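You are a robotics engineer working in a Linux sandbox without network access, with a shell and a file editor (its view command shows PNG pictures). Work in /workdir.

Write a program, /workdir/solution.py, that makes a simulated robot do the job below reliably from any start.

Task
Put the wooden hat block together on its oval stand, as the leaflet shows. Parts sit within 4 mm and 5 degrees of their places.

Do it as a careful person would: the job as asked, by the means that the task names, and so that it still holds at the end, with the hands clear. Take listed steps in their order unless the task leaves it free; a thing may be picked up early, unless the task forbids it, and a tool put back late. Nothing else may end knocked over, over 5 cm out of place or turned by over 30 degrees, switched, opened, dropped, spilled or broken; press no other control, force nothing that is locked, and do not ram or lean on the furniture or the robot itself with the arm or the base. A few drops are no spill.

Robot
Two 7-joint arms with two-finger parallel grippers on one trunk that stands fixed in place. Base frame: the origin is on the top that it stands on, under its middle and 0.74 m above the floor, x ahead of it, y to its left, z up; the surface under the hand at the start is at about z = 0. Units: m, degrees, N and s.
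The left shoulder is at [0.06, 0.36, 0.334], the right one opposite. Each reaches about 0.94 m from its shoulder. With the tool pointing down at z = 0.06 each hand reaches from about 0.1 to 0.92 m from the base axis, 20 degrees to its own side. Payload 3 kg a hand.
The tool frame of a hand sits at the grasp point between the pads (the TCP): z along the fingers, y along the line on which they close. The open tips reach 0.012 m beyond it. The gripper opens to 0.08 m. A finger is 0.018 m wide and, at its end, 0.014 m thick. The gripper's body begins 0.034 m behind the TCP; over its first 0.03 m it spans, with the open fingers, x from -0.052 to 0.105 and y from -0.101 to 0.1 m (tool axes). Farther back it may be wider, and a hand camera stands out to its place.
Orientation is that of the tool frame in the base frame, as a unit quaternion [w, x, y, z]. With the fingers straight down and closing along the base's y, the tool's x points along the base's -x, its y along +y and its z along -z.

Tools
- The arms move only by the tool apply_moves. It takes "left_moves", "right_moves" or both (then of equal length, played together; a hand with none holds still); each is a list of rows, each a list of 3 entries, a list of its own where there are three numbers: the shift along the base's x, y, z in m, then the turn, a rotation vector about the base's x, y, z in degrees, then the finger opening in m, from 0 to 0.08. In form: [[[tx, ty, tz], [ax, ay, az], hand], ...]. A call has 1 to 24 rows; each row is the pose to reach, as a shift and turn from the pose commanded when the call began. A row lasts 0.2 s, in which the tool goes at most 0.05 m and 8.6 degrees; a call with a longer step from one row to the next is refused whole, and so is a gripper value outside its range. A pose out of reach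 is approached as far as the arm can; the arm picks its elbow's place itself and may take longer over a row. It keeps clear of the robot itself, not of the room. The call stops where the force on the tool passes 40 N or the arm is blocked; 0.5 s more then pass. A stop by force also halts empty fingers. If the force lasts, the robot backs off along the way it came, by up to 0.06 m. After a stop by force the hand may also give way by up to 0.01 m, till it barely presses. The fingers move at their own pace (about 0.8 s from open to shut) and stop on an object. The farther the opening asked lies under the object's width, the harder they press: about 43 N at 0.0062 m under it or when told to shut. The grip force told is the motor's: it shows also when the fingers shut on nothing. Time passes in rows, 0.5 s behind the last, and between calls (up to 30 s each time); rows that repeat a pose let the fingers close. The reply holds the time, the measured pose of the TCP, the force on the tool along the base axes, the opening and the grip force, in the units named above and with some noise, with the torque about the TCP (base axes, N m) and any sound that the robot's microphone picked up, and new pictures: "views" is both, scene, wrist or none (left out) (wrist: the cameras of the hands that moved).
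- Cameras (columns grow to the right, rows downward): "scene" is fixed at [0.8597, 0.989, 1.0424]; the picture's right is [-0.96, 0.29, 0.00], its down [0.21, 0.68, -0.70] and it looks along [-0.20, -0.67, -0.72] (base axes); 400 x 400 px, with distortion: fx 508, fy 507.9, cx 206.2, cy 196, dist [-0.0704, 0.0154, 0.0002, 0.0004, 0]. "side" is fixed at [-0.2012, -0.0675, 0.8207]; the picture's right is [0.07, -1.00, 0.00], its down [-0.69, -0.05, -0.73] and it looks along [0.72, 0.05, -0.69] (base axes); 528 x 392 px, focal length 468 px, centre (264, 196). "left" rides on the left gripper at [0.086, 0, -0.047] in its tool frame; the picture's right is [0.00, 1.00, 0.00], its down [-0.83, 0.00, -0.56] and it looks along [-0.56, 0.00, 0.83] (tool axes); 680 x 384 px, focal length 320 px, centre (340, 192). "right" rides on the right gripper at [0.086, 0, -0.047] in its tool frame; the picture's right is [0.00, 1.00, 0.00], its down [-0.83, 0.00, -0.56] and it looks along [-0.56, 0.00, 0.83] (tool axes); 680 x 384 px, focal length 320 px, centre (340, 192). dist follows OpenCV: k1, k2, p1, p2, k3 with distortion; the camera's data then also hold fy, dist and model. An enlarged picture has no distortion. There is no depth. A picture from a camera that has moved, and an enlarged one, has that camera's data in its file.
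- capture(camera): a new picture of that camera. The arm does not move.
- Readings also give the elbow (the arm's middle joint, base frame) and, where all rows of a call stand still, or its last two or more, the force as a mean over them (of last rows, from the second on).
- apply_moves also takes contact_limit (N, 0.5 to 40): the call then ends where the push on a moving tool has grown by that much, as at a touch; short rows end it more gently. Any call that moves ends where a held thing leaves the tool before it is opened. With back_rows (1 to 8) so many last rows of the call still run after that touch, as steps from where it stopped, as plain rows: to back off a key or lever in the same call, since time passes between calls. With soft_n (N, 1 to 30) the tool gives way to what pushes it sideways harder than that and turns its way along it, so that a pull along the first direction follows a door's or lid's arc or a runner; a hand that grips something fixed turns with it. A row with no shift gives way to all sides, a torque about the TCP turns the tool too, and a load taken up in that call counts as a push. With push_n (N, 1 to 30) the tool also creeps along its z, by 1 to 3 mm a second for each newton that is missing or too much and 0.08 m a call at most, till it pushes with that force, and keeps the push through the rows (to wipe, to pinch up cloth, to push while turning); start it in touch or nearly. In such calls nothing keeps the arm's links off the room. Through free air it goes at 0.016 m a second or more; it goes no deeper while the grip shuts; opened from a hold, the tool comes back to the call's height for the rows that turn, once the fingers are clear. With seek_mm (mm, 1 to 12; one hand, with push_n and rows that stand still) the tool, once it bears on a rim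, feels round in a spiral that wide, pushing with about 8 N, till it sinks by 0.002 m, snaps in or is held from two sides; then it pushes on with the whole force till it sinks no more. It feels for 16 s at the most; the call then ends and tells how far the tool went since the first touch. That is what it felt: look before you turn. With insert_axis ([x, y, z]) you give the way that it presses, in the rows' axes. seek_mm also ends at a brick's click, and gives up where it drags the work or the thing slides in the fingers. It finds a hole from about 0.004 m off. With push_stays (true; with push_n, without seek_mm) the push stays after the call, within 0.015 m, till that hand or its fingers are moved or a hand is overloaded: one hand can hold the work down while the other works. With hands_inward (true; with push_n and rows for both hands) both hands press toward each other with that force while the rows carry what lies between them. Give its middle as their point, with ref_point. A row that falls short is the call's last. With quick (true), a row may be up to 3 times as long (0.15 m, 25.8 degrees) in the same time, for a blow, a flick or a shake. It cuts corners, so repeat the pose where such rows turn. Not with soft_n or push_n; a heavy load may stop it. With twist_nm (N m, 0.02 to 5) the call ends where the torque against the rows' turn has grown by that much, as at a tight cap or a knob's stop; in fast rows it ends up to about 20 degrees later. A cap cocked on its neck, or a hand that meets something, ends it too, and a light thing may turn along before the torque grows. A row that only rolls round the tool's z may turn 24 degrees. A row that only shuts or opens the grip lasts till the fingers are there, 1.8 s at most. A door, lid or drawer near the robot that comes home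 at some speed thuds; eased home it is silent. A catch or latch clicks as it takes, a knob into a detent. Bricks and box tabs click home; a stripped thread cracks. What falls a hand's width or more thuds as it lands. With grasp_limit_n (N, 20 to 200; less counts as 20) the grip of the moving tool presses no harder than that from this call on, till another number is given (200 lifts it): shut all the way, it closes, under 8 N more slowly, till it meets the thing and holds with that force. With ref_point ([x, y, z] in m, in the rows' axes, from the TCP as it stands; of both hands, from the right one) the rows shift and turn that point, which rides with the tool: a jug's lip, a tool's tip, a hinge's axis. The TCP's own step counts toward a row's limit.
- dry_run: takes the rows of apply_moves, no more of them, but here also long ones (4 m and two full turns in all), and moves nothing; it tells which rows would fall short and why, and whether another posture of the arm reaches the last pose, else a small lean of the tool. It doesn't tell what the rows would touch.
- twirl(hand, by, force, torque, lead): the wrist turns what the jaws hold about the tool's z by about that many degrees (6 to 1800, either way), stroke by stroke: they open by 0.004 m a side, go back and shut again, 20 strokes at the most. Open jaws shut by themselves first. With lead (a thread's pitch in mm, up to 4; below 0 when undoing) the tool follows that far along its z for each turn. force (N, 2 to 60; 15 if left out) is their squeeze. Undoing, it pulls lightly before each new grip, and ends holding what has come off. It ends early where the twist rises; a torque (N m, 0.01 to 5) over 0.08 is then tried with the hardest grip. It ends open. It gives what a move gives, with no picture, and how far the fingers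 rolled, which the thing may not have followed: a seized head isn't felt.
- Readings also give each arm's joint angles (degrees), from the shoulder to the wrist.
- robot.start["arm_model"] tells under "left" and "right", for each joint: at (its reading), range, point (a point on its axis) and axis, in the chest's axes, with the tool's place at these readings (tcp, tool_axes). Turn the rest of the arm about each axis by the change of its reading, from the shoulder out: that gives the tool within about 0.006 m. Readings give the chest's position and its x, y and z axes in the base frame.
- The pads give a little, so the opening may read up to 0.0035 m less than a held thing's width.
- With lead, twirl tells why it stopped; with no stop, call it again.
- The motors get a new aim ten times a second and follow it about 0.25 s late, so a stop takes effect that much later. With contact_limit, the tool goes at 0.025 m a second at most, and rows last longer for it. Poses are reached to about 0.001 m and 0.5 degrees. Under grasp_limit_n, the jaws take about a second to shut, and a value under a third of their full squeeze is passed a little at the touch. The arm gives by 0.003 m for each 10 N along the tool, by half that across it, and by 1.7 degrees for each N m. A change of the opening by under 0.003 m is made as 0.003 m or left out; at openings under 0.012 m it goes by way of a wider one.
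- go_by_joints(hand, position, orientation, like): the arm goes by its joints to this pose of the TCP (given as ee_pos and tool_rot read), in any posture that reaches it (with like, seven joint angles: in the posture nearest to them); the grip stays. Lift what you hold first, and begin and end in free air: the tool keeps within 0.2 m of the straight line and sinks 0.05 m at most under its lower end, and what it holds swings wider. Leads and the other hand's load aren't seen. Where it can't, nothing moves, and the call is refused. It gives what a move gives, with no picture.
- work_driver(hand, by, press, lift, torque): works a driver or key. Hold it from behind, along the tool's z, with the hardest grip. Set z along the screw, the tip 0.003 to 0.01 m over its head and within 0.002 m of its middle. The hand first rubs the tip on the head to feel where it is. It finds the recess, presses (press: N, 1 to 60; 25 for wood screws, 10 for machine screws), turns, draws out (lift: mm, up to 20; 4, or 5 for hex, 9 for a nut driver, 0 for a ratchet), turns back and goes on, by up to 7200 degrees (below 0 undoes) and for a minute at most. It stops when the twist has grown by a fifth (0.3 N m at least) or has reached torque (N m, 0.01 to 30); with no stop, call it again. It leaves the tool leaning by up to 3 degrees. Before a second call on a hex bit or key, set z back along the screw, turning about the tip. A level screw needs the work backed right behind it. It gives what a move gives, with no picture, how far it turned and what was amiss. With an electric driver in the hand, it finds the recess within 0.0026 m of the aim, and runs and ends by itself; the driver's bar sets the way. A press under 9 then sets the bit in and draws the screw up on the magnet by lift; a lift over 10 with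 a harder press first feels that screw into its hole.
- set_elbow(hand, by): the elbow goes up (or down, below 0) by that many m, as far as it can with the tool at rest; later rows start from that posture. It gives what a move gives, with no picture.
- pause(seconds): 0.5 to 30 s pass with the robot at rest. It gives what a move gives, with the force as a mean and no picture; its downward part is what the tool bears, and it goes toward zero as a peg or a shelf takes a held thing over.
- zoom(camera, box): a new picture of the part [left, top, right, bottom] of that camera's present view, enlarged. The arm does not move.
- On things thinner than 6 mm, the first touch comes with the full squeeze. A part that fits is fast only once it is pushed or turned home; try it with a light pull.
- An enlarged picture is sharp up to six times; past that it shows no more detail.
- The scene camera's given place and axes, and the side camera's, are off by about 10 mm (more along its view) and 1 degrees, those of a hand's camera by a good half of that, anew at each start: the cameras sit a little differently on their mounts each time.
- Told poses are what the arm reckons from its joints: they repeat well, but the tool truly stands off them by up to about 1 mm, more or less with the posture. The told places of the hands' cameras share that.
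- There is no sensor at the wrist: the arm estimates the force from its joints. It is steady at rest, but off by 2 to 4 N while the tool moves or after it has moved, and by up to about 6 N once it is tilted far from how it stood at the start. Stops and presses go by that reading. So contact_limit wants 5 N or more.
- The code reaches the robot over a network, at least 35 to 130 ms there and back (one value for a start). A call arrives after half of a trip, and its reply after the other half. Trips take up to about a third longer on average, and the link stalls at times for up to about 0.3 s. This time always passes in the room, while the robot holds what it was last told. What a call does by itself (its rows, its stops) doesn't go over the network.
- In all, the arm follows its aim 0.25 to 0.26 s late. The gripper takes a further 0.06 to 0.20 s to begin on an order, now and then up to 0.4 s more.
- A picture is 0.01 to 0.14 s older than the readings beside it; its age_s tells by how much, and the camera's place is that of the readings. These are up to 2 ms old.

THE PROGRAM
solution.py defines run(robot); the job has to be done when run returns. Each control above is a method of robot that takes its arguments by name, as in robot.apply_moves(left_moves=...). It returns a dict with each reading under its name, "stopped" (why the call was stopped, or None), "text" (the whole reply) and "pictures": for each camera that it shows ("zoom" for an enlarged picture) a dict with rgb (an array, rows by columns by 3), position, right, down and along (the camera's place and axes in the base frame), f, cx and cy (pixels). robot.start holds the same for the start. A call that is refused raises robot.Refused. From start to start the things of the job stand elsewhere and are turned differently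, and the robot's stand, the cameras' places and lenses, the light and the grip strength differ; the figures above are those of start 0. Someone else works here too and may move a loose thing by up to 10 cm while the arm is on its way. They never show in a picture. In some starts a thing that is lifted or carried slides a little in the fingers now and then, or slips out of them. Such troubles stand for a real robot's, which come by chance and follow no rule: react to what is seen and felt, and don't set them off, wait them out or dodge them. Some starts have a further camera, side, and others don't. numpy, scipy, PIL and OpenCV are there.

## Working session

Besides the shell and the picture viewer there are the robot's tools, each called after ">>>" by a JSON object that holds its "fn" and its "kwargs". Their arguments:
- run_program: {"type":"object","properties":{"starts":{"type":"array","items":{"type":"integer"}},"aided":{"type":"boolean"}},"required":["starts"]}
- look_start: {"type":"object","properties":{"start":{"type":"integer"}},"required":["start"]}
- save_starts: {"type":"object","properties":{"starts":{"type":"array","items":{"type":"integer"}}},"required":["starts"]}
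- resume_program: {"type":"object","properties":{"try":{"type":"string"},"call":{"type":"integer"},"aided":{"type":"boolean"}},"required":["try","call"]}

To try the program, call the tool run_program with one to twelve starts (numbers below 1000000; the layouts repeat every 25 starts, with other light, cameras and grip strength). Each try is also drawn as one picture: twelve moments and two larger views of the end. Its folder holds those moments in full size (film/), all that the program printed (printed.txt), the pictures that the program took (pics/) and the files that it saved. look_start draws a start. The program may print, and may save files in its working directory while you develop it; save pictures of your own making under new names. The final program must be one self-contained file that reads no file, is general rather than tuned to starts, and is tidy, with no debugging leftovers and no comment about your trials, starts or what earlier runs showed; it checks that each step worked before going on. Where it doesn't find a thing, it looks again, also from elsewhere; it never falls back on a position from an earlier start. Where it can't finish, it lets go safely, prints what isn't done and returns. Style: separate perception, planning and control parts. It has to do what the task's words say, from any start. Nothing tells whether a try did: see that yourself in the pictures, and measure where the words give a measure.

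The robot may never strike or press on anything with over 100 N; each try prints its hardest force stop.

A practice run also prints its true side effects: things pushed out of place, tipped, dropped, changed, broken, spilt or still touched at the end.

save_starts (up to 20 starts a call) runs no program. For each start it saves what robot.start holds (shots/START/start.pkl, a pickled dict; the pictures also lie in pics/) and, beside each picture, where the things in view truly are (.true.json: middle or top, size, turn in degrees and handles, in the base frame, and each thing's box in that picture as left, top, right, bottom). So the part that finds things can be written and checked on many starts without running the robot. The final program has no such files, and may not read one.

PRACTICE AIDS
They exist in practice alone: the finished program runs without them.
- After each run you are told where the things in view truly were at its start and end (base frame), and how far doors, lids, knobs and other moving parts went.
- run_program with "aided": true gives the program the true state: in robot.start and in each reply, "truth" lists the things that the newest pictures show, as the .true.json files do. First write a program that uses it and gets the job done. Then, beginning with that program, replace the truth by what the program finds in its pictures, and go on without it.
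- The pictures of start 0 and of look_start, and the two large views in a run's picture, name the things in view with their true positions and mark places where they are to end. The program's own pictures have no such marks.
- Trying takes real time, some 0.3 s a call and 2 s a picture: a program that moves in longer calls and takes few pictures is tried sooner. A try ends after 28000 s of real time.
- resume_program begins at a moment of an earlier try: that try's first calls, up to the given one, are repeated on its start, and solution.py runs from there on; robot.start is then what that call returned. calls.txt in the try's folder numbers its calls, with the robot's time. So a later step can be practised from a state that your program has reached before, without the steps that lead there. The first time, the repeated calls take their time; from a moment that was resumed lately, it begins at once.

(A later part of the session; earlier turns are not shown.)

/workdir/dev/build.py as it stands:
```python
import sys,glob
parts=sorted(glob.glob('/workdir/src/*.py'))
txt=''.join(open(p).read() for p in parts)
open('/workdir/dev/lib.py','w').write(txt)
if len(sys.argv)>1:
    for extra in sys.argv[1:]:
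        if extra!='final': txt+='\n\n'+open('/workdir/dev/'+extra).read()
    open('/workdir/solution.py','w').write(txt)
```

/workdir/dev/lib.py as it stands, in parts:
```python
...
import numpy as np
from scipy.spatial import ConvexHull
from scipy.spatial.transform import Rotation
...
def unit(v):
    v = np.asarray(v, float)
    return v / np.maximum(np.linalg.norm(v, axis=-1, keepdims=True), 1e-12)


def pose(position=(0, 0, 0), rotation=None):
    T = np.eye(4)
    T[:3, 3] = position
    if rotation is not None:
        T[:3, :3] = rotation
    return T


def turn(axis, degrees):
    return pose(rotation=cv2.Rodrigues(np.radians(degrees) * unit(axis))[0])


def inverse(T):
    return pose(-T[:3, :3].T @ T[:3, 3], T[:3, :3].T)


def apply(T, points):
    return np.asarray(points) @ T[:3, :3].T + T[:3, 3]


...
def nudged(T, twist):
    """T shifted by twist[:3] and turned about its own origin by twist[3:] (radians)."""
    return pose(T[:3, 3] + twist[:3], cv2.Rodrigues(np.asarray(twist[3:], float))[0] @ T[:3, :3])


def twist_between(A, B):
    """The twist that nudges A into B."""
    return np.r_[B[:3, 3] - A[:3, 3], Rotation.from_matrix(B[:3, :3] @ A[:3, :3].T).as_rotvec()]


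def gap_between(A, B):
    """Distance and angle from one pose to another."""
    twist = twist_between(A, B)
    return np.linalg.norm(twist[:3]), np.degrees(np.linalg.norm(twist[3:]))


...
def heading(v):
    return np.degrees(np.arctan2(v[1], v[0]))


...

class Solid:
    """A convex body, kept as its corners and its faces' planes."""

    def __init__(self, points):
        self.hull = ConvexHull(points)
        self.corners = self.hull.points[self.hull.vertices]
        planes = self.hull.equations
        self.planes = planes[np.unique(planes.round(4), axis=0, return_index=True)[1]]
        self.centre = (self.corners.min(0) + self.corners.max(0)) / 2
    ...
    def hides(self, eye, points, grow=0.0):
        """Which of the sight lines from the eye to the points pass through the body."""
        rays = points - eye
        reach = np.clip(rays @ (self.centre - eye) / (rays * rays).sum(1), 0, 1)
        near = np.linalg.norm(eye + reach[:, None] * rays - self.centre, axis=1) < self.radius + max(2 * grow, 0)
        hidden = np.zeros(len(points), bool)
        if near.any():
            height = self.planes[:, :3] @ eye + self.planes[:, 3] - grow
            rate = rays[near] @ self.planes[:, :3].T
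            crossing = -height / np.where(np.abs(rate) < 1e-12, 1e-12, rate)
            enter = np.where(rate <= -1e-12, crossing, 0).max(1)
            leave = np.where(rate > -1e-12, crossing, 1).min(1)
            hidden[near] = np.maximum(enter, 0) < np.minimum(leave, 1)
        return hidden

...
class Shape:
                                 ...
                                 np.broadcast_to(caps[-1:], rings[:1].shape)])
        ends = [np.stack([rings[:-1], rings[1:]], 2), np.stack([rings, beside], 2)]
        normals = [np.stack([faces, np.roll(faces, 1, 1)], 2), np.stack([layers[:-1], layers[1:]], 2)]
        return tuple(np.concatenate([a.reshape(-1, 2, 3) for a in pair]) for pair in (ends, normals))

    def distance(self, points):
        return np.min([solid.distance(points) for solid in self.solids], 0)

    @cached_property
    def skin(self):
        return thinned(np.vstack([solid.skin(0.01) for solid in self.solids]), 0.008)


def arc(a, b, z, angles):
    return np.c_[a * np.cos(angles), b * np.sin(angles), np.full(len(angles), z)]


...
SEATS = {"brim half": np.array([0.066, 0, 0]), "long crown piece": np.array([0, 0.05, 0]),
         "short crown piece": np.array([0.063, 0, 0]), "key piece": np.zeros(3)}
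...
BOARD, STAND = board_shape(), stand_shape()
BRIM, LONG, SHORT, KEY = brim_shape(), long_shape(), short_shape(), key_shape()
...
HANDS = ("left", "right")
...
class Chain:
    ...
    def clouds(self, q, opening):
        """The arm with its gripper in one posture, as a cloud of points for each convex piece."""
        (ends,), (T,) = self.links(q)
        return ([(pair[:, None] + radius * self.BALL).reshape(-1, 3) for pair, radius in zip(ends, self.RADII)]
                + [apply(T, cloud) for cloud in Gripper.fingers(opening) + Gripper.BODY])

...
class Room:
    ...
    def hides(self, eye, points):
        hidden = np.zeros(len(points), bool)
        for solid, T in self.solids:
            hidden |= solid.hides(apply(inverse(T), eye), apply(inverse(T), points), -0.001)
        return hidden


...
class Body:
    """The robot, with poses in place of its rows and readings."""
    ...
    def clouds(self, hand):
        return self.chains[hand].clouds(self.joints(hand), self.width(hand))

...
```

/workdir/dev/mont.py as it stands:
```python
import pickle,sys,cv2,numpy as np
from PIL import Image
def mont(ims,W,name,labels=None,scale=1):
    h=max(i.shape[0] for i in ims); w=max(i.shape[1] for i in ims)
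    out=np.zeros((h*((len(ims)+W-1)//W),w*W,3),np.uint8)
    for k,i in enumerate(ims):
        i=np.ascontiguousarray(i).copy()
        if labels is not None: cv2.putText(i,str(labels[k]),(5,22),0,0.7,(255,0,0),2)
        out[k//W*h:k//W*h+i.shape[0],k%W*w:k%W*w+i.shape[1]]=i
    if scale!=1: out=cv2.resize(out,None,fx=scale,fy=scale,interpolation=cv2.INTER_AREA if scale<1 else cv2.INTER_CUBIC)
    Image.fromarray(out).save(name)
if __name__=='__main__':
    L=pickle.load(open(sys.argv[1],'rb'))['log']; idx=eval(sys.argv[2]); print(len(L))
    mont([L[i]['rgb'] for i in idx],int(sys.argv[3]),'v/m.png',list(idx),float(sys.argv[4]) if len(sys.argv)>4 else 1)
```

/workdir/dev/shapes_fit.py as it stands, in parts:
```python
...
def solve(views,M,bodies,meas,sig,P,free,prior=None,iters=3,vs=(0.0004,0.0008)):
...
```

View /workdir/v/m.png

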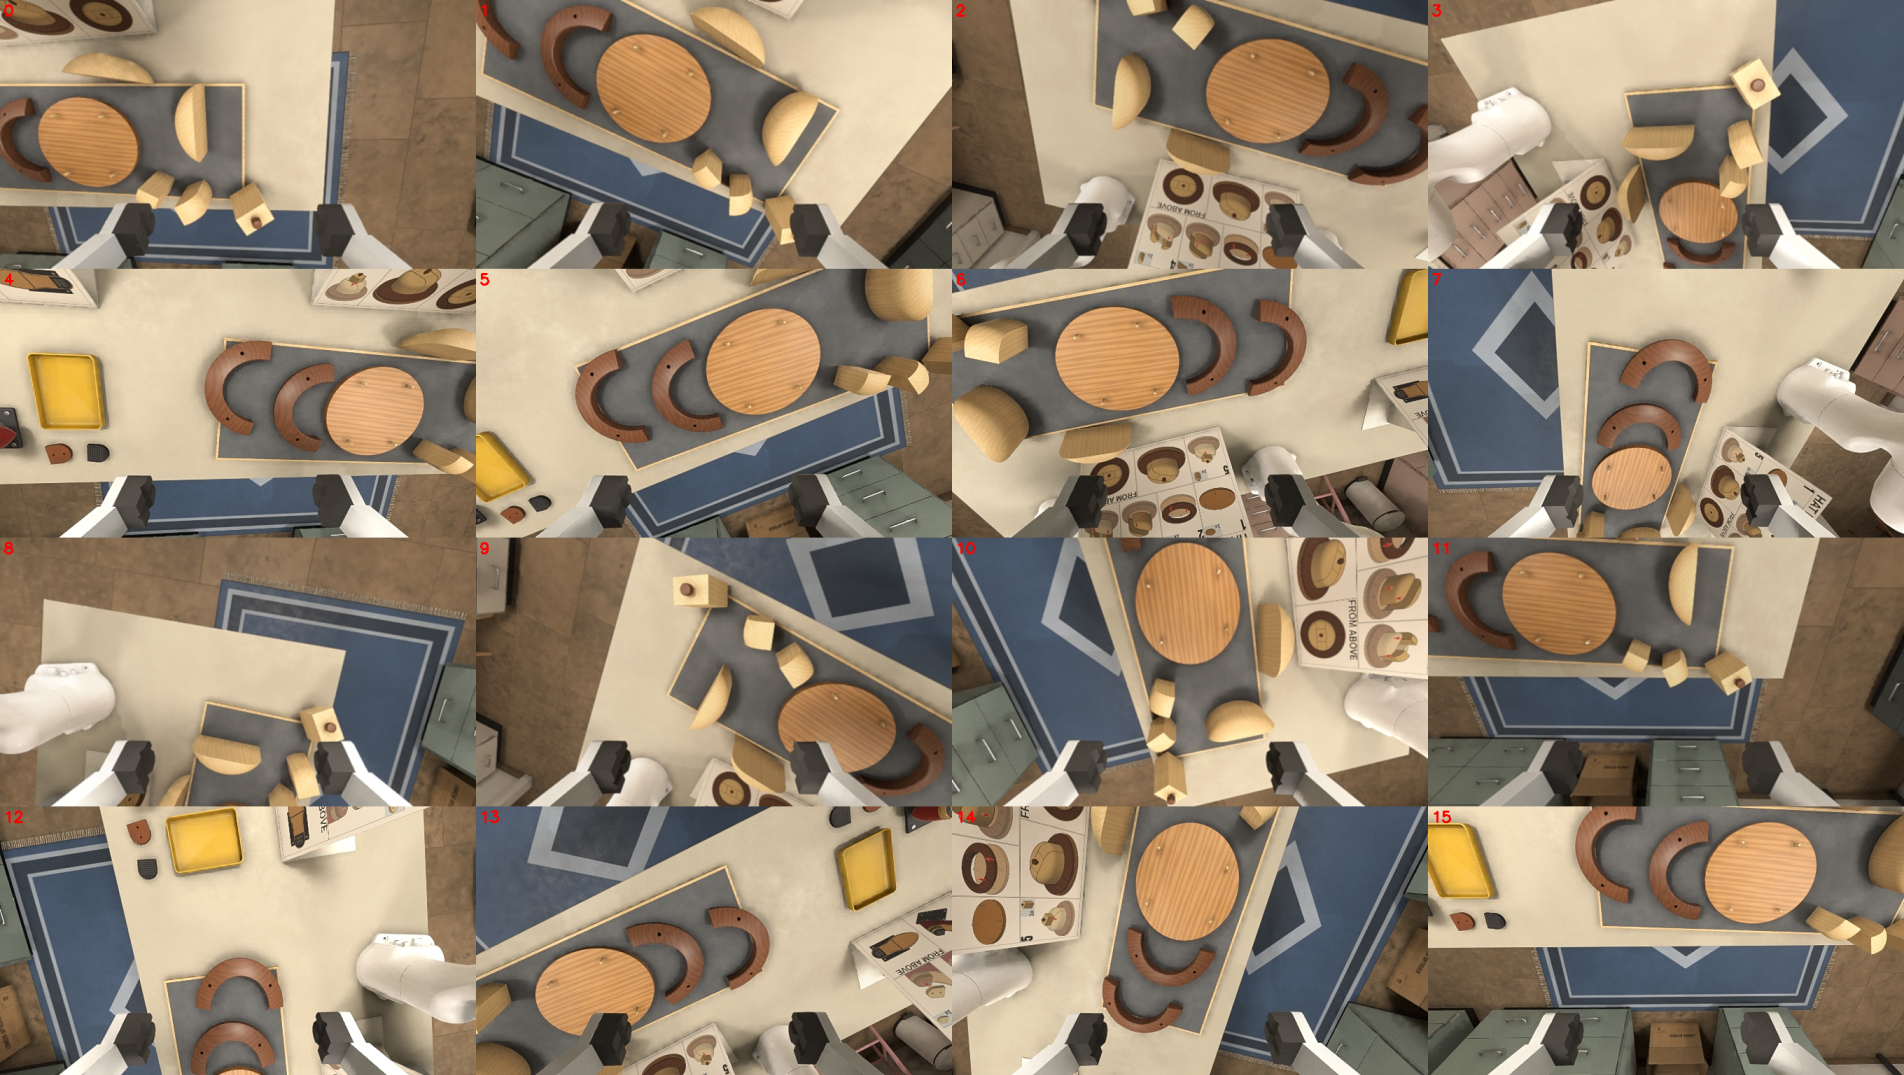

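```bash
cd /workdir; cat > src/c_perception.py <<'E'


# ======================================================================================
# Perception: the models' edges are fitted to the pictures, along with the cameras' mounts
# ======================================================================================

def spread(shift, tilt, rise=None, spin=None):
    """The covariance of a pose that is unsure by so many metres and degrees."""
    return np.diag(np.r_[shift, shift, shift if rise is None else rise,
                         np.radians([tilt, tilt, tilt if spin is None else spin])] ** 2)


@dataclass(eq=False)
class Estimate:
    """A pose that pictures can correct: of a thing, or the error of a camera. None while it is unknown."""
    shape: Shape = None
    pose: np.ndarray = None


class View:
    """A picture of a hand camera, with the robot's own image marked."""

    def __init__(self, picture, mount, robot_clouds):
        self.f, self.centre = picture["f"], np.array([picture["cx"], picture["cy"]]) - 0.5
        axes = Rotation.from_matrix(np.c_[picture["right"], picture["down"], picture["along"]])
        self.told = pose(picture["position"], axes.as_matrix())
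        self.mount, self.error = mount, Estimate(pose=np.eye(4))
        self.rgb = cv2.GaussianBlur(np.float32(picture["rgb"]) / 255, (0, 0), 0.7)
        self.lab = cv2.cvtColor(self.rgb, cv2.COLOR_RGB2Lab) * np.float32([1, 1.3, 1.3])
        self.size = np.array(self.rgb.shape[1::-1])
        self.clear = np.zeros(self.rgb.shape[:2], np.float32)
        self.clear[3:-3, 3:-3] = 1
        for cloud in robot_clouds:
            local = apply(inverse(self.pose), cloud)
            local = local[local[:, 2] > 0.02]
            if len(local) > 2:
                outline = cv2.convexHull(np.int32(self.pixels(local)))
                cv2.fillConvexPoly(self.clear, outline, 0)
                cv2.polylines(self.clear, [outline], True, 0, int(min(0.008 * self.f / local[:, 2].mean(), 200)) + 1)

    @property
    def pose(self):
        return self.told @ self.mount.pose @ self.error.pose

    def pixels(self, local):
        return local[..., :2] / np.maximum(local[..., 2:], 1e-3) * self.f + self.centre

    def project(self, points):
        return self.pixels(apply(inverse(self.pose), points))

    @staticmethod
    def sample(image, pixels, how=cv2.INTER_LINEAR):
        grid = np.float32(pixels).reshape(len(pixels), -1, 2)
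        return cv2.remap(image, grid, None, how).reshape(pixels.shape[:-1] + image.shape[2:])

    def shows(self, pixels):
        return self.sample(self.clear, pixels, cv2.INTER_NEAREST) > 0


@dataclass
class Sighting:
    """Points on a thing's edges, and where the nearest edges of one picture lie."""
    view: View
    thing: Estimate
    points: np.ndarray
    across: np.ndarray
    found: np.ndarray
    weights: np.ndarray

    def misses(self):
        return ((self.view.project(apply(self.thing.pose, self.points)) - self.found) * self.across).sum(1)

    def rates(self):
        """How the misses change as the thing, the camera's mount or this one view is nudged."""
        camera, world = self.view.pose, apply(self.thing.pose, self.points)
        local = apply(inverse(camera), world)
        rate = np.c_[self.across, -(self.across * local[:, :2]).sum(1) / local[:, 2]] * self.view.f / local[:, 2:]
        by_camera = -np.c_[rate, np.cross(local, rate)]
        rate = rate @ camera[:3, :3].T
        return {self.thing: np.c_[rate, np.cross(world - self.thing.pose[:3, 3], rate)],
                self.view.mount: by_camera, self.view.error: by_camera}

    def hits(self):
        return self.weights * np.exp(-0.5 * (self.misses() / (0.8 + self.view.f / 1200)) ** 2)


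def edge_points(view, thing, others):
    """Points along the outline and the creases that the view should show, with the edges' directions."""
    shape, eye = thing.shape, view.pose[:3, 3]
    facing = (shape.normals * unit(apply(inverse(thing.pose), eye) - shape.ends.mean(1))[:, None]).sum(2)
    local = apply(inverse(view.pose) @ thing.pose, shape.ends)
    drawn = (facing.prod(1) < 0) | (shape.sharp & (facing.min(1) > 0.12))
    drawn &= local[..., 2].min(1) > 0.025
    ends, runs = shape.ends[drawn], np.diff(view.pixels(local[drawn]), axis=1)[:, 0]
    lengths = np.linalg.norm(runs, axis=1)
    stations = np.arange(2, lengths.sum(), 4 + view.f / 500)
    if not len(stations):
        return np.empty((0, 3)), np.empty((0, 2))
    edge = np.searchsorted(np.cumsum(lengths), stations)
    back = ((np.cumsum(lengths)[edge] - stations) / lengths[edge])[:, None]
    points = ends[edge, 0] * back + ends[edge, 1] * (1 - back)
    world = apply(thing.pose, points)
    seen = np.flatnonzero(view.shows(view.project(world)))
    for blocker in {thing, *others}:
        into = inverse(blocker.pose)
        seen = seen[~blocker.shape.hides(apply(into, eye), apply(into, world[seen]), -0.0006)]
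    return points[seen], unit(runs[edge[seen]])


def sight(view, thing, others, reach):
    """Looks for the thing's edges within so many pixels of where they should be."""
    points, along = edge_points(view, thing, others)
    if len(points) < 3:
        return None
    pixels, across = view.project(apply(thing.pose, points)), along[:, ::-1] * [1, -1]
    pace = max(0.5, reach / 16)
    offsets = np.arange(-reach - 3 * pace, reach + 3.1 * pace, pace)
    line = pixels[:, None] + offsets[:, None] * across[:, None]
    profile = sum(view.sample(view.lab, line + k * along[:, None], cv2.INTER_CUBIC) for k in (-2, -1, 0, 1, 2)) / 5
    slope = np.linalg.norm(profile[:, 2:] - profile[:, :-2], axis=2) * view.shows(line[:, 1:-1])
    before, at, after, offsets = slope[:, :-2], slope[:, 1:-1], slope[:, 2:], offsets[2:-2]
    merit = np.minimum(at, 12) * (at >= before) * (at > after) * (before * after > 0)
    merit = merit * np.exp(-0.5 * (offsets / (0.7 * reach)) ** 2)
    best = np.arange(len(points)), merit.argmax(1)
    vertex = 0.5 * (before[best] - after[best]) / np.minimum(before[best] - 2 * at[best] + after[best], -1e-6)
    found = pixels + (offsets[best[1]] + pace * np.clip(vertex, -0.5, 0.5))[:, None] * across
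    return Sighting(view, thing, points, across, found, np.clip((at[best] - 1.2) / 4, 0, 1) * (merit[best] > 0))


def sight_all(views, things, others, reach):
    return [s for view in views for thing in things if (s := sight(view, thing, others, reach))]


def adjust(estimates, information, views, things, others, reaches):
    """Moves the estimates till the things' edges lie on those of the pictures; returns what is then known."""
    priors = [estimate.pose for estimate in estimates]
    slots = {estimate: 6 * i + np.arange(6) for i, estimate in enumerate(estimates)}
    for reach in reaches:
        sightings, blur = sight_all(views, things, others, reach), reach / 2.5
        for _ in range(2):
            known = information.copy()
            pull = information @ np.concatenate([twist_between(p, e.pose) for p, e in zip(priors, estimates)])
            for s in sightings:
                misses, rates = s.misses(), {e: rate for e, rate in s.rates().items() if e in slots}
                where, J = np.concatenate([slots[e] for e in rates]), np.hstack(list(rates.values()))
                weights = s.weights / (1 + (misses / blur) ** 2) ** 2 / max(blur, 1.2) ** 2
                known[np.ix_(where, where)] += J.T @ (J * weights[:, None])
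                pull[where] += J.T @ (weights * misses)
            for estimate, twist in zip(estimates, np.linalg.solve(known, -pull).reshape(-1, 6)):
                estimate.pose = nudged(estimate.pose, twist)
    return known


def support(views, thing, others):
    """How many points of the thing's edges the views should show, and the share that they do."""
    hits = np.concatenate([np.empty(0)] + [s.hits() for s in sight_all(views, [thing], others, 3)])
    return len(hits), hits.sum() / max(len(hits), 1)
E
python - <<'E'
s=open('/workdir/src/b_models.py').read()
s=s.replace('''    @cached_property
    def skin(self):''','''    def hides(self, eye, points, grow):
        hidden = np.zeros(len(points), bool)
        if passes_within(eye, points, self.middle, np.linalg.norm(self.high - self.middle)).any():
            for solid in self.solids:
                hidden |= solid.hides(eye, points, grow)
        return hidden

    @cached_property
    def skin(self):''')
open('/workdir/src/b_models.py','w').write(s)
s=open('/workdir/src/a_geometry.py').read()
s=s.replace('''        rays = points - eye
        reach = np.clip(rays @ (self.centre - eye) / (rays * rays).sum(1), 0, 1)
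        near = np.linalg.norm(eye + reach[:, None] * rays - self.centre, axis=1) < self.radius + max(2 * grow, 0)
''','''        near = passes_within(eye, points, self.centre, self.radius + max(2 * grow, 0))
''').replace("rate = rays[near] @","rate = (points[near] - eye) @")
s=s.replace('''class Solid:''','''def passes_within(eye, points, centre, radius):
    """Which of the lines from the eye to the points come that near to the centre."""
    rays = points - eye
    reach = np.clip(rays @ (centre - eye) / (rays * rays).sum(1), 0, 1)
    return np.linalg.norm(eye + reach[:, None] * rays - centre, axis=1) < radius


class Solid:''')
s=s.replace("from scipy.spatial import ConvexHull","from scipy.linalg import block_diag\nfrom scipy.spatial import ConvexHull")
open('/workdir/src/a_geometry.py','w').write(s)
E
cat > dev/tools.py <<'E'
import lib
from lib import *
import pickle,glob,json,time
from mont import mont
np.set_printoptions(precision=3,suppress=True,linewidth=160)
def load(path):
    D=pickle.load(open(path,'rb'))
    class R: start=D['start']
    body=Body(R); shots=[]; truth={}
    for i,(n,kw,r) in enumerate(D['log']):
        body.state={**body.state,**r}
        if n in('capture','zoom'):
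            shots.append(dict(cam=kw['camera'],pic=r['pictures'][kw['camera'] if n=='capture' else 'zoom'],clouds=body.clouds('left')+body.clouds('right'),call=i+1,state=body.state))
    return D,shots
def truths(D):
    seen={}
    for r in [D['start']]+[r for _,_,r in D['log']]:
        t=r.get('truth') or []
        if isinstance(t,dict): t=t.get('things',[])
        for x in t: seen[(x['name'],tuple(x['centre']))]=x
    return list(seen.values())
def from_truth(t):
    sh={'oval':STAND,'brim':BRIM,'long':LONG,'shor':SHORT,'key ':KEY,'hat ':BOARD,'leaf':getattr(lib,'LEAFLET',None)}.get(t['name'][:4])
    if not sh or (t['name'][:4]=='leaf' and t['centre'][1]<-.45): return None
    T=pose(t['centre'])@turn(Z,t['yaw'])
    if t['tilt']>60: T=T@turn(X,-90)
    return Estimate(sh,T@pose(-sh.middle))
def draw(v,things,S=1,reach=3):
    im=cv2.resize(np.uint8(np.clip(v.rgb*(0.6+0.4*v.clear[...,None]),0,1)*255),None,fx=S,fy=S,interpolation=cv2.INTER_CUBIC)
    for s in sight_all([v],things,things,reach):
        for u,m,w in zip(v.project(apply(s.thing.pose,s.points)),s.misses(),s.weights):
            q=np.round((u+.5)*S-.5).astype(int); cv2.circle(im,(int(q[0]),int(q[1])),1,(0,255,0) if abs(m)<1 and w>.3 else (255,0,0) if w>.3 else (0,0,255),-1)
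    return im
E
python dev/build.py; cd dev; cat > t1.py <<'E'
from tools import *
out={}
for s in range(12):
    D,shots=load(f'../runs/011_start{s}/rec.pkl')
    things=[e for t in truths(D) if (e:=from_truth(t))]
    M={h:Estimate(pose=np.eye(4)) for h in HANDS}
    views=[View(x['pic'],M[x['cam']],x['clouds']) for x in shots[:8]]
    t=time.time()
    cov=block_diag(*[spread(.006,.7)]*2,*[spread(.01,8)]*len(things),*[spread(.0004,.06)]*len(views))
    P0=[t.pose for t in things]
    adjust(list(M.values())+things+[v.error for v in views],np.linalg.inv(cov),views,things,things,(10,7,5,3,2))
    print(s,round(time.time()-t,1),' '.join(f'{t.shape.name[:2]} {support(views,t,things)[1]:.2f} {gap_between(p,t.pose)[0]*1e3:.1f}' for t,p in zip(things,P0)))
    out[s]=([(t.shape.name,t.pose) for t in things],{h:m.pose for h,m in M.items()})
    if s==3: mont([draw(v,things) for v in views[:6]],3,'../v/m.png',scale=.95)
print(shots[0]['pic']['right'].tolist(),shots[0]['pic']['position'].tolist())
pickle.dump(out,open('../v/t1.pkl','wb'))
E
python t1.py
```

```text
0 0.8 st 0.88 0.4 br 0.82 1.0 br 0.80 1.1 lo 0.97 0.9 lo 0.98 0.8 sh 0.91 1.0 sh 0.95 1.1 ke 0.84 1.0 bo 0.93 1.8
1 0.9 st 0.89 1.9 br 0.80 1.8 br 0.85 1.6 lo 0.92 1.9 lo 0.96 2.6 sh 0.90 2.7 sh 0.88 3.0 ke 0.91 2.7 bo 0.91 1.3
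2 0.9 st 0.89 3.1 br 0.84 2.9 br 0.85 3.2 lo 0.91 4.5 lo 0.95 4.5 sh 0.87 4.0 sh 0.95 4.5 ke 0.88 3.9 bo 0.91 2.1
3 0.8 st 0.87 4.3 br 0.83 4.1 br 0.81 4.3 lo 0.90 8.5 lo 0.95 3.8 sh 0.88 3.8 sh 0.90 3.2 ke 0.91 14.2 bo 0.93 5.9
4 0.8 st 0.87 0.8 br 0.84 0.9 br 0.83 1.6 lo 0.94 1.5 lo 0.97 1.6 sh 0.94 1.6 sh 0.90 1.5 ke 0.94 1.7 bo 0.94 0.9
5 0.8 st 0.89 2.1 br 0.84 2.6 br 0.81 2.9 lo 0.95 2.4 lo 0.94 2.2 sh 0.91 2.7 sh 0.94 2.4 ke 0.89 2.2 bo 0.96 1.6
6 0.8 st 0.88 1.3 br 0.84 1.1 br 0.80 1.3 lo 0.92 5.5 lo 0.96 0.6 sh 0.86 0.4 sh 0.90 0.7 ke 0.46 8.9 bo 0.92 2.9
7 0.7 st 0.86 0.8 br 0.85 0.8 br 0.84 1.2 lo 0.95 1.8 lo 0.97 2.0 sh 0.90 1.9 sh 0.94 1.9 ke 0.92 2.4 bo 0.94 1.0
8 0.7 st 0.89 1.6 br 0.86 2.3 br 0.87 2.3 lo 0.93 1.4 lo 0.95 2.6 sh 0.92 2.3 sh 0.91 2.5 ke 0.89 2.2 bo 0.95 1.0
9 0.7 st 0.86 1.5 br 0.83 1.9 br 0.84 1.9 lo 0.96 2.1 lo 0.96 2.3 sh 0.94 2.5 sh 0.91 2.4 ke 0.48 9.0 bo 0.91 0.3
10 0.8 st 0.88 2.1 br 0.83 2.0 br 0.83 1.8 lo 0.96 1.8 lo 0.97 2.4 sh 0.91 2.7 sh 0.87 2.3 ke 0.91 2.6 bo 0.94 2.1
11 0.8 st 0.86 1.1 br 0.82 0.9 br 0.80 0.4 lo 0.95 8.9 lo 0.95 1.5 sh 0.92 1.6 sh 0.78 1.9 ke 0.82 1.6 bo 0.89 2.8
[0.0521, 0.9937, -0.1001] [0.3608, 0.4405, 0.5306]
```

View /workdir/v/m.png

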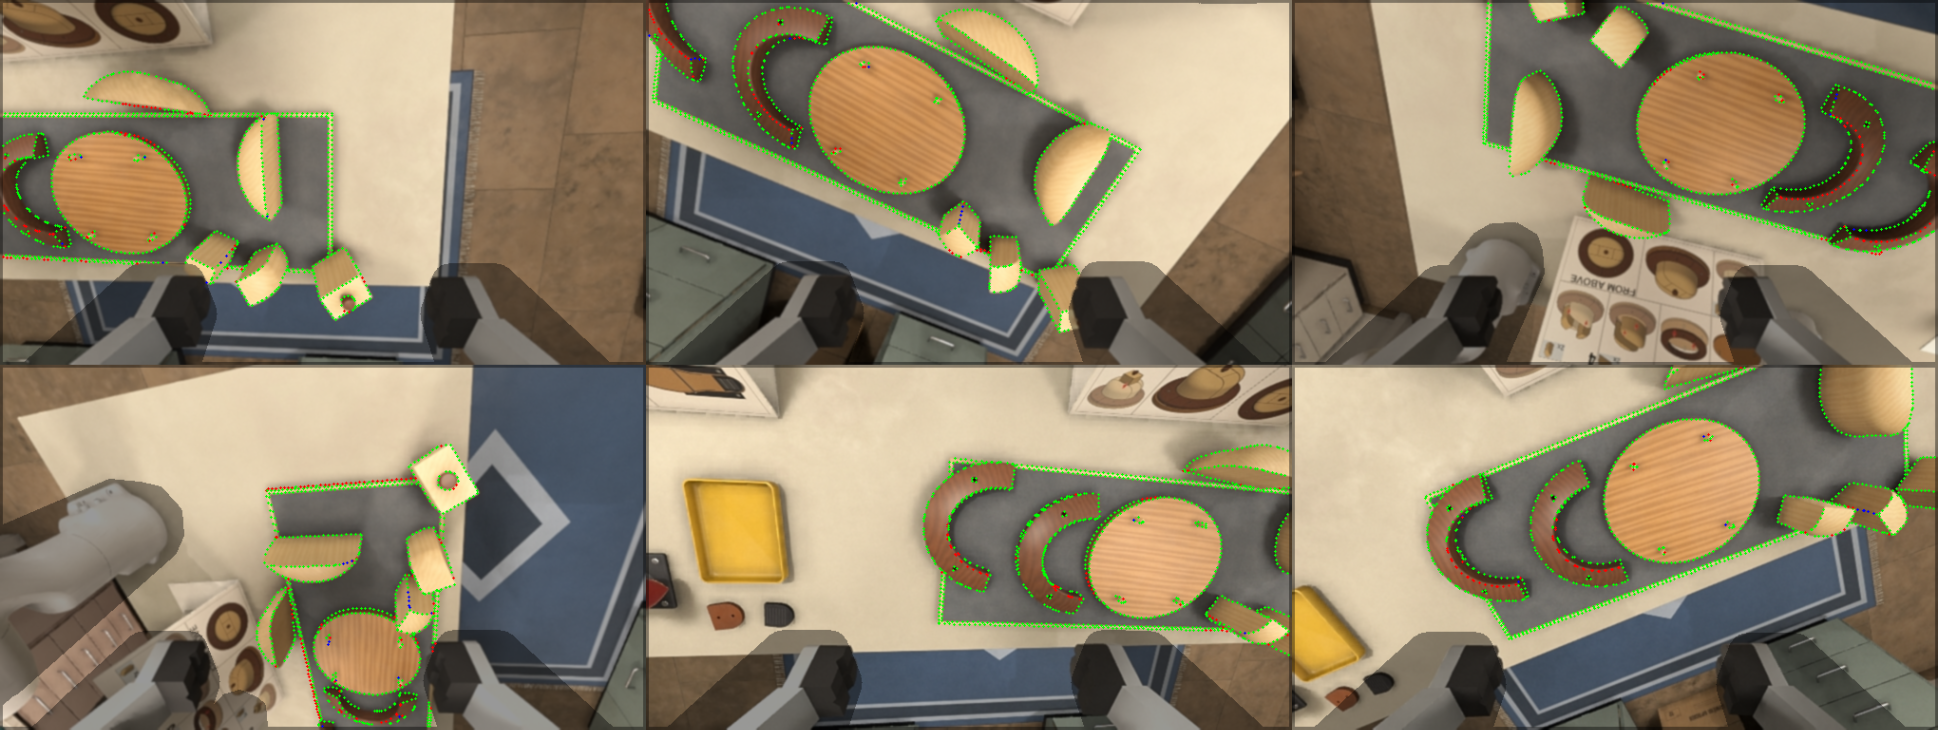

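```bash
cd /workdir/dev; cat > t2.py <<'E'
from tools import *
out=pickle.load(open('../v/t1.pkl','rb'))
SH={s.name:s for s in (BOARD,STAND,BRIM,LONG,SHORT,KEY)}
rng=np.random.default_rng(0)
for s in range(12):
    D,shots=load(f'../runs/011_start{s}/rec.pkl')
    things=[Estimate(SH[n],T) for n,T in out[s][0]]; M={h:Estimate(pose=T) for h,T in out[s][1].items()}
    board=[t for t in things if t.shape is BOARD][0]
    for h in HANDS:
        C={}
        for x in shots[:8]:
            if x['cam']!=h: continue
            v=View(x['pic'],M[h],x['clouds']); eye=v.pose[:3,3]
            def col(P,k,skip=None):
                ok=v.shows(v.project(P))
                for t in things:
                    if t is skip or t is board: continue
                    i=inverse(t.pose); ok&=~t.shape.hides(apply(i,eye),apply(i,P),0.004)
                if ok.sum(): C.setdefault(k,[]).append(v.sample(v.rgb,v.project(P[ok])))
            col(apply(board.pose,rng.uniform(-1,1,(600,3))*[.39,.14,0]+[0,0,.011]),'felt')
            P=rng.uniform(-1,1,(1500,3))*[.5,.22,0]; P=P[((np.abs(P[:,0])>.425)|(P[:,1]>.17))&(P[:,1]>-.17)]; col(apply(board.pose,P),'table')
            for t in things:
                if t.shape in(LONG,SHORT): col(apply(t.pose,(t.shape.skin-t.shape.middle)*.6+t.shape.middle),'light',t)
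                if t.shape is STAND: col(apply(t.pose,rng.uniform(-1,1,(300,3))*[.09,.07,0]+[0,0,.015]),'stand',t)
                if t.shape is BRIM: col(apply(t.pose,arc(.11,.095,.02,np.linspace(-1.4,1.4,80))-SEATS['brim half']),'brim',t)
        o=f'{s:2d}{h[0]} '
        for k in('felt','table','light','stand','brim'):
            if k not in C: continue
            c=np.log(np.vstack(C[k])+.02); w=(c[:,0]+c[:,1])/2-c[:,2]; r=c[:,0]-c[:,1]
            q=lambda a:'/'.join(f'{100*z:.0f}' for z in np.percentile(a,[3,50,97]))
            o+=f'{k[:2]} w{q(w)} r{q(r)} g{q(np.exp(c[:,1]))}|'
        if s%2==0 or h=='left': print(o)
E
python t2.py; python - <<'E'
import json,glob
for s in (1,3,7,9):
    for f in glob.glob(f'/workdir/shots/{s}/pics/*.true.json'):
        for t in json.load(open(f))['things']:
            if t['name']=='leaflet': print(s,t)
E
```

```text
 0l fe w-3/1/6 r-4/-1/3 g21/36/45|ta w13/15/18 r4/5/6 g49/77/82|li w29/35/53 r9/12/24 g35/76/90|st w46/59/67 r25/29/33 g44/51/60|br w36/46/57 r29/35/41 g22/30/39|
 0r fe w-1/1/7 r-2/-1/2 g18/37/43|ta w12/14/23 r4/5/9 g29/69/77|li w29/49/54 r9/20/23 g38/53/92|br w44/46/51 r35/36/39 g36/37/38|
 1l fe w1/5/12 r0/2/6 g17/34/44|ta w18/20/25 r7/9/11 g45/72/81|li w37/42/60 r15/18/28 g37/73/88|st w57/66/73 r31/35/38 g40/48/56|br w35/47/60 r29/36/44 g19/26/36|
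 2l fe w3/5/8 r0/2/4 g19/28/40|ta w18/20/22 r7/8/10 g52/67/78|li w38/44/62 r16/19/28 g33/69/84|st w59/65/72 r32/35/38 g37/44/50|br w33/51/61 r28/38/43 g16/23/40|
 2r fe w-1/0/3 r-3/-1/1 g20/30/37|ta w13/16/18 r4/5/6 g41/61/71|li w33/50/59 r14/22/26 g28/39/83|st w26/49/61 r17/27/32 g47/53/59|br w23/43/56 r21/34/41 g16/29/42|
 3l fe w6/7/10 r3/4/6 g23/37/47|ta w20/21/23 r8/9/11 g68/80/88|li w36/45/55 r12/19/24 g53/74/87|st w58/66/73 r31/34/37 g47/55/62|br w38/51/63 r31/39/45 g22/32/42|
 4l fe w-1/1/5 r-2/0/3 g19/33/41|ta w14/16/18 r5/6/8 g46/69/77|li w33/41/54 r12/17/24 g37/62/82|st w43/59/67 r25/31/35 g41/48/56|br w25/42/58 r22/34/43 g21/30/46|
 4r fe w-1/1/4 r-1/1/3 g24/38/44|ta w15/16/19 r6/7/9 g50/73/80|li w36/50/60 r15/23/27 g33/48/79|st w39/50/62 r24/28/32 g52/58/67|br w26/46/60 r24/38/46 g18/34/47|
 5l fe w-4/-1/6 r-4/-1/3 g23/38/56|ta w11/14/21 r2/4/9 g49/88/100|li w13/33/53 r-0/8/24 g49/93/102|st w48/60/66 r26/29/32 g51/60/69|br w17/41/52 r16/32/38 g24/30/40|
 6l fe w1/3/8 r-4/-1/2 g18/28/36|ta w18/19/24 r4/5/9 g31/62/68|li w38/47/61 r14/17/25 g29/57/72|st w58/64/72 r29/32/35 g37/41/46|br w40/50/61 r30/35/41 g18/22/29|
 6r fe w-2/0/6 r-6/-4/0 g20/31/38|ta w14/16/18 r2/3/4 g44/63/74|li w37/50/58 r13/19/24 g31/39/76|st w40/55/64 r21/27/31 g45/52/58|br w24/45/61 r19/33/42 g12/30/43|
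 7l fe w-1/2/6 r-2/-0/2 g24/34/43|ta w13/15/22 r4/5/8 g49/72/89|li w27/36/59 r5/12/27 g41/88/97|st w55/58/64 r28/29/32 g48/56/63|br w33/45/57 r27/35/41 g21/30/43|
 8l fe w-4/-2/1 r-5/-3/-0 g25/38/50|ta w11/13/16 r2/3/5 g55/73/92|li w20/29/57 r1/8/24 g36/90/101|st w44/57/64 r24/27/30 g50/56/61|br w30/41/53 r25/32/38 g22/31/40|
 8r fe w-0/1/4 r-1/0/2 g24/37/48|ta w13/16/18 r5/6/8 g54/72/81|li w30/51/67 r12/23/30 g32/47/84|st w28/45/59 r19/26/31 g53/63/76|br w25/43/56 r23/35/45 g10/36/55|
 9l fe w-8/-6/-3 r-8/-5/-3 g23/33/42|ta w9/10/13 r0/1/3 g44/68/82|li w29/35/47 r9/13/19 g35/72/91|st w36/53/61 r22/27/30 g40/48/57|br w25/37/50 r22/29/36 g20/30/38|
10l fe w2/4/10 r-2/-0/3 g18/31/39|ta w18/19/25 r5/6/9 g46/66/75|li w36/45/60 r12/17/26 g35/69/84|st w50/62/72 r27/31/35 g40/46/54|br w38/48/59 r29/35/41 g20/29/35|
10r fe w-4/-2/3 r-7/-5/-2 g19/34/40|ta w12/13/16 r1/2/3 g51/63/73|li w31/48/58 r10/18/23 g30/44/76|st w41/53/60 r21/25/28 g47/52/57|br w28/43/57 r22/33/41 g18/33/43|
11l fe w-4/-1/5 r-2/-0/3 g19/29/39|ta w12/15/20 r5/7/10 g35/59/71|li w29/37/57 r12/16/26 g30/70/84|st w51/58/65 r29/32/35 g38/44/51|br w31/41/53 r26/33/41 g17/26/36|
1 {'name': 'leaflet', 'centre': [0.18, 0.066, 0.133], 'size': [0.42, 0.193, 0.265], 'yaw': 90.0, 'tilt': 0, 'foot_top_z': [0.0, 0.265], 'box': [119, 59, 227, 194]}
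1 {'name': 'leaflet', 'centre': [0.18, 0.066, 0.133], 'size': [0.42, 0.193, 0.265], 'yaw': 90.0, 'tilt': 0, 'foot_top_z': [0.0, 0.265], 'box': [235, 60, 393, 216]}
1 {'name': 'leaflet', 'centre': [0.18, 0.066, 0.133], 'size': [0.42, 0.193, 0.265], 'yaw': 90.0, 'tilt': 0, 'foot_top_z': [0.0, 0.265]}
1 {'name': 'leaflet', 'centre': [0.18, 0.066, 0.133], 'size': [0.42, 0.193, 0.265], 'yaw': 90.0, 'tilt': 0, 'foot_top_z': [0.0, 0.265]}
3 {'name': 'leaflet', 'centre': [0.163, -0.005, 0.133], 'size': [0.42, 0.193, 0.265], 'yaw': 91.0, 'tilt': 0, 'foot_top_z': [0.0, 0.265], 'box': [30, 33, 211, 213]}
3 {'name': 'leaflet', 'centre': [0.163, -0.005, 0.133], 'size': [0.42, 0.193, 0.265], 'yaw': 91.0, 'tilt': 0, 'foot_top_z': [0.0, 0.265], 'box': [239, 62, 411, 199]}
3 {'name': 'leaflet', 'centre': [0.163, -0.005, 0.133], 'size': [0.42, 0.193, 0.265], 'yaw': 91.0, 'tilt': 0, 'foot_top_z': [0.0, 0.265]}
3 {'name': 'leaflet', 'centre': [0.163, -0.005, 0.133], 'size': [0.42, 0.193, 0.265], 'yaw': 91.0, 'tilt': 0, 'foot_top_z': [0.0, 0.265]}
7 {'name': 'leaflet', 'centre': [0.215, -0.018, 0.133], 'size': [0.42, 0.193, 0.265], 'yaw': 86.0, 'tilt': 0, 'foot_top_z': [0.0, 0.265], 'box': [265, 66, 379, 197]}
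7 {'name': 'leaflet', 'centre': [0.215, -0.018, 0.133], 'size': [0.42, 0.193, 0.265], 'yaw': 86.0, 'tilt': 0, 'foot_top_z': [0.0, 0.265], 'box': [205, 64, 316, 193]}
7 {'name': 'leaflet', 'centre': [0.215, -0.018, 0.133], 'size': [0.42, 0.193, 0.265], 'yaw': 86.0, 'tilt': 0, 'foot_top_z': [0.0, 0.265]}
7 {'name': 'leaflet', 'centre': [0.215, -0.018, 0.133], 'size': [0.42, 0.193, 0.265], 'yaw': 86.0, 'tilt': 0, 'foot_top_z': [0.0, 0.265]}
9 {'name': 'leaflet', 'centre': [0.183, 0.045, 0.133], 'size': [0.42, 0.193, 0.265], 'yaw': 83.0, 'tilt': 0, 'foot_top_z': [0.0, 0.265], 'box': [181, 16, 324, 134]}
9 {'name': 'leaflet', 'centre': [0.183, 0.045, 0.133], 'size': [0.42, 0.193, 0.265], 'yaw': 83.0, 'tilt': 0, 'foot_top_z': [0.0, 0.265], 'box': [269, 84, 360, 207]}
9 {'name': 'leaflet', 'centre': [0.183, 0.045, 0.133], 'size': [0.42, 0.193, 0.265], 'yaw': 83.0, 'tilt': 0, 'foot_top_z': [0.0, 0.265]}
9 {'name': 'leaflet', 'centre': [0.183, 0.045, 0.133], 'size': [0.42, 0.193, 0.265], 'yaw': 83.0, 'tilt': 0, 'foot_top_z': [0.0, 0.265]}
```

```bash
cd /workdir/dev; cat > t3.py <<'E'
from tools import *
out=pickle.load(open('../v/t1.pkl','rb'))
SH={s.name:s for s in (BOARD,STAND,BRIM,LONG,SHORT,KEY)}
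ims=[]
for s in (1,7,9,11):
    D,shots=load(f'../runs/011_start{s}/rec.pkl')
    things=[Estimate(SH[n],T) for n,T in out[s][0]]; M={h:Estimate(pose=T) for h,T in out[s][1].items()}
    views=[View(x['pic'],M[x['cam']],x['clouds']) for x in shots]
    for t in things:
        if t.shape is BOARD: t.pose=pose([*t.pose[:2,3],0])@turn(Z,heading(t.pose[:3,0]))
    cov=block_diag(*[spread(.006,.7)]*2,*[spread(.01,8) if t.shape is not BOARD else spread(.01,.005,1e-5,5) for t in things],*[spread(.0004,.06)]*len(views))
    adjust(list(M.values())+things+[v.error for v in views],np.linalg.inv(cov),views,things,things,(7,5,3,2))
    t=[t for t in truths(D) if t['name']=='leaflet' and t['centre'][1]>-.4][0]
    T=pose([*t['centre'][:2],0])@turn(Z,t['yaw']-90)
    u,w=np.meshgrid(np.arange(-.24,.24,.001),np.arange(.32,-.03,-.001)); a=np.radians(63)
    P=np.stack([.0955-w*np.cos(a),u,w*np.sin(a)],-1)
    for i in (2,6,10,14):
        v=views[i]; ims.append(np.uint8(255*v.sample(v.rgb,v.project(apply(T,P)))))
mont(ims,4,'../v/m.png')
E
python t3.py
```

```text
(no output)
```

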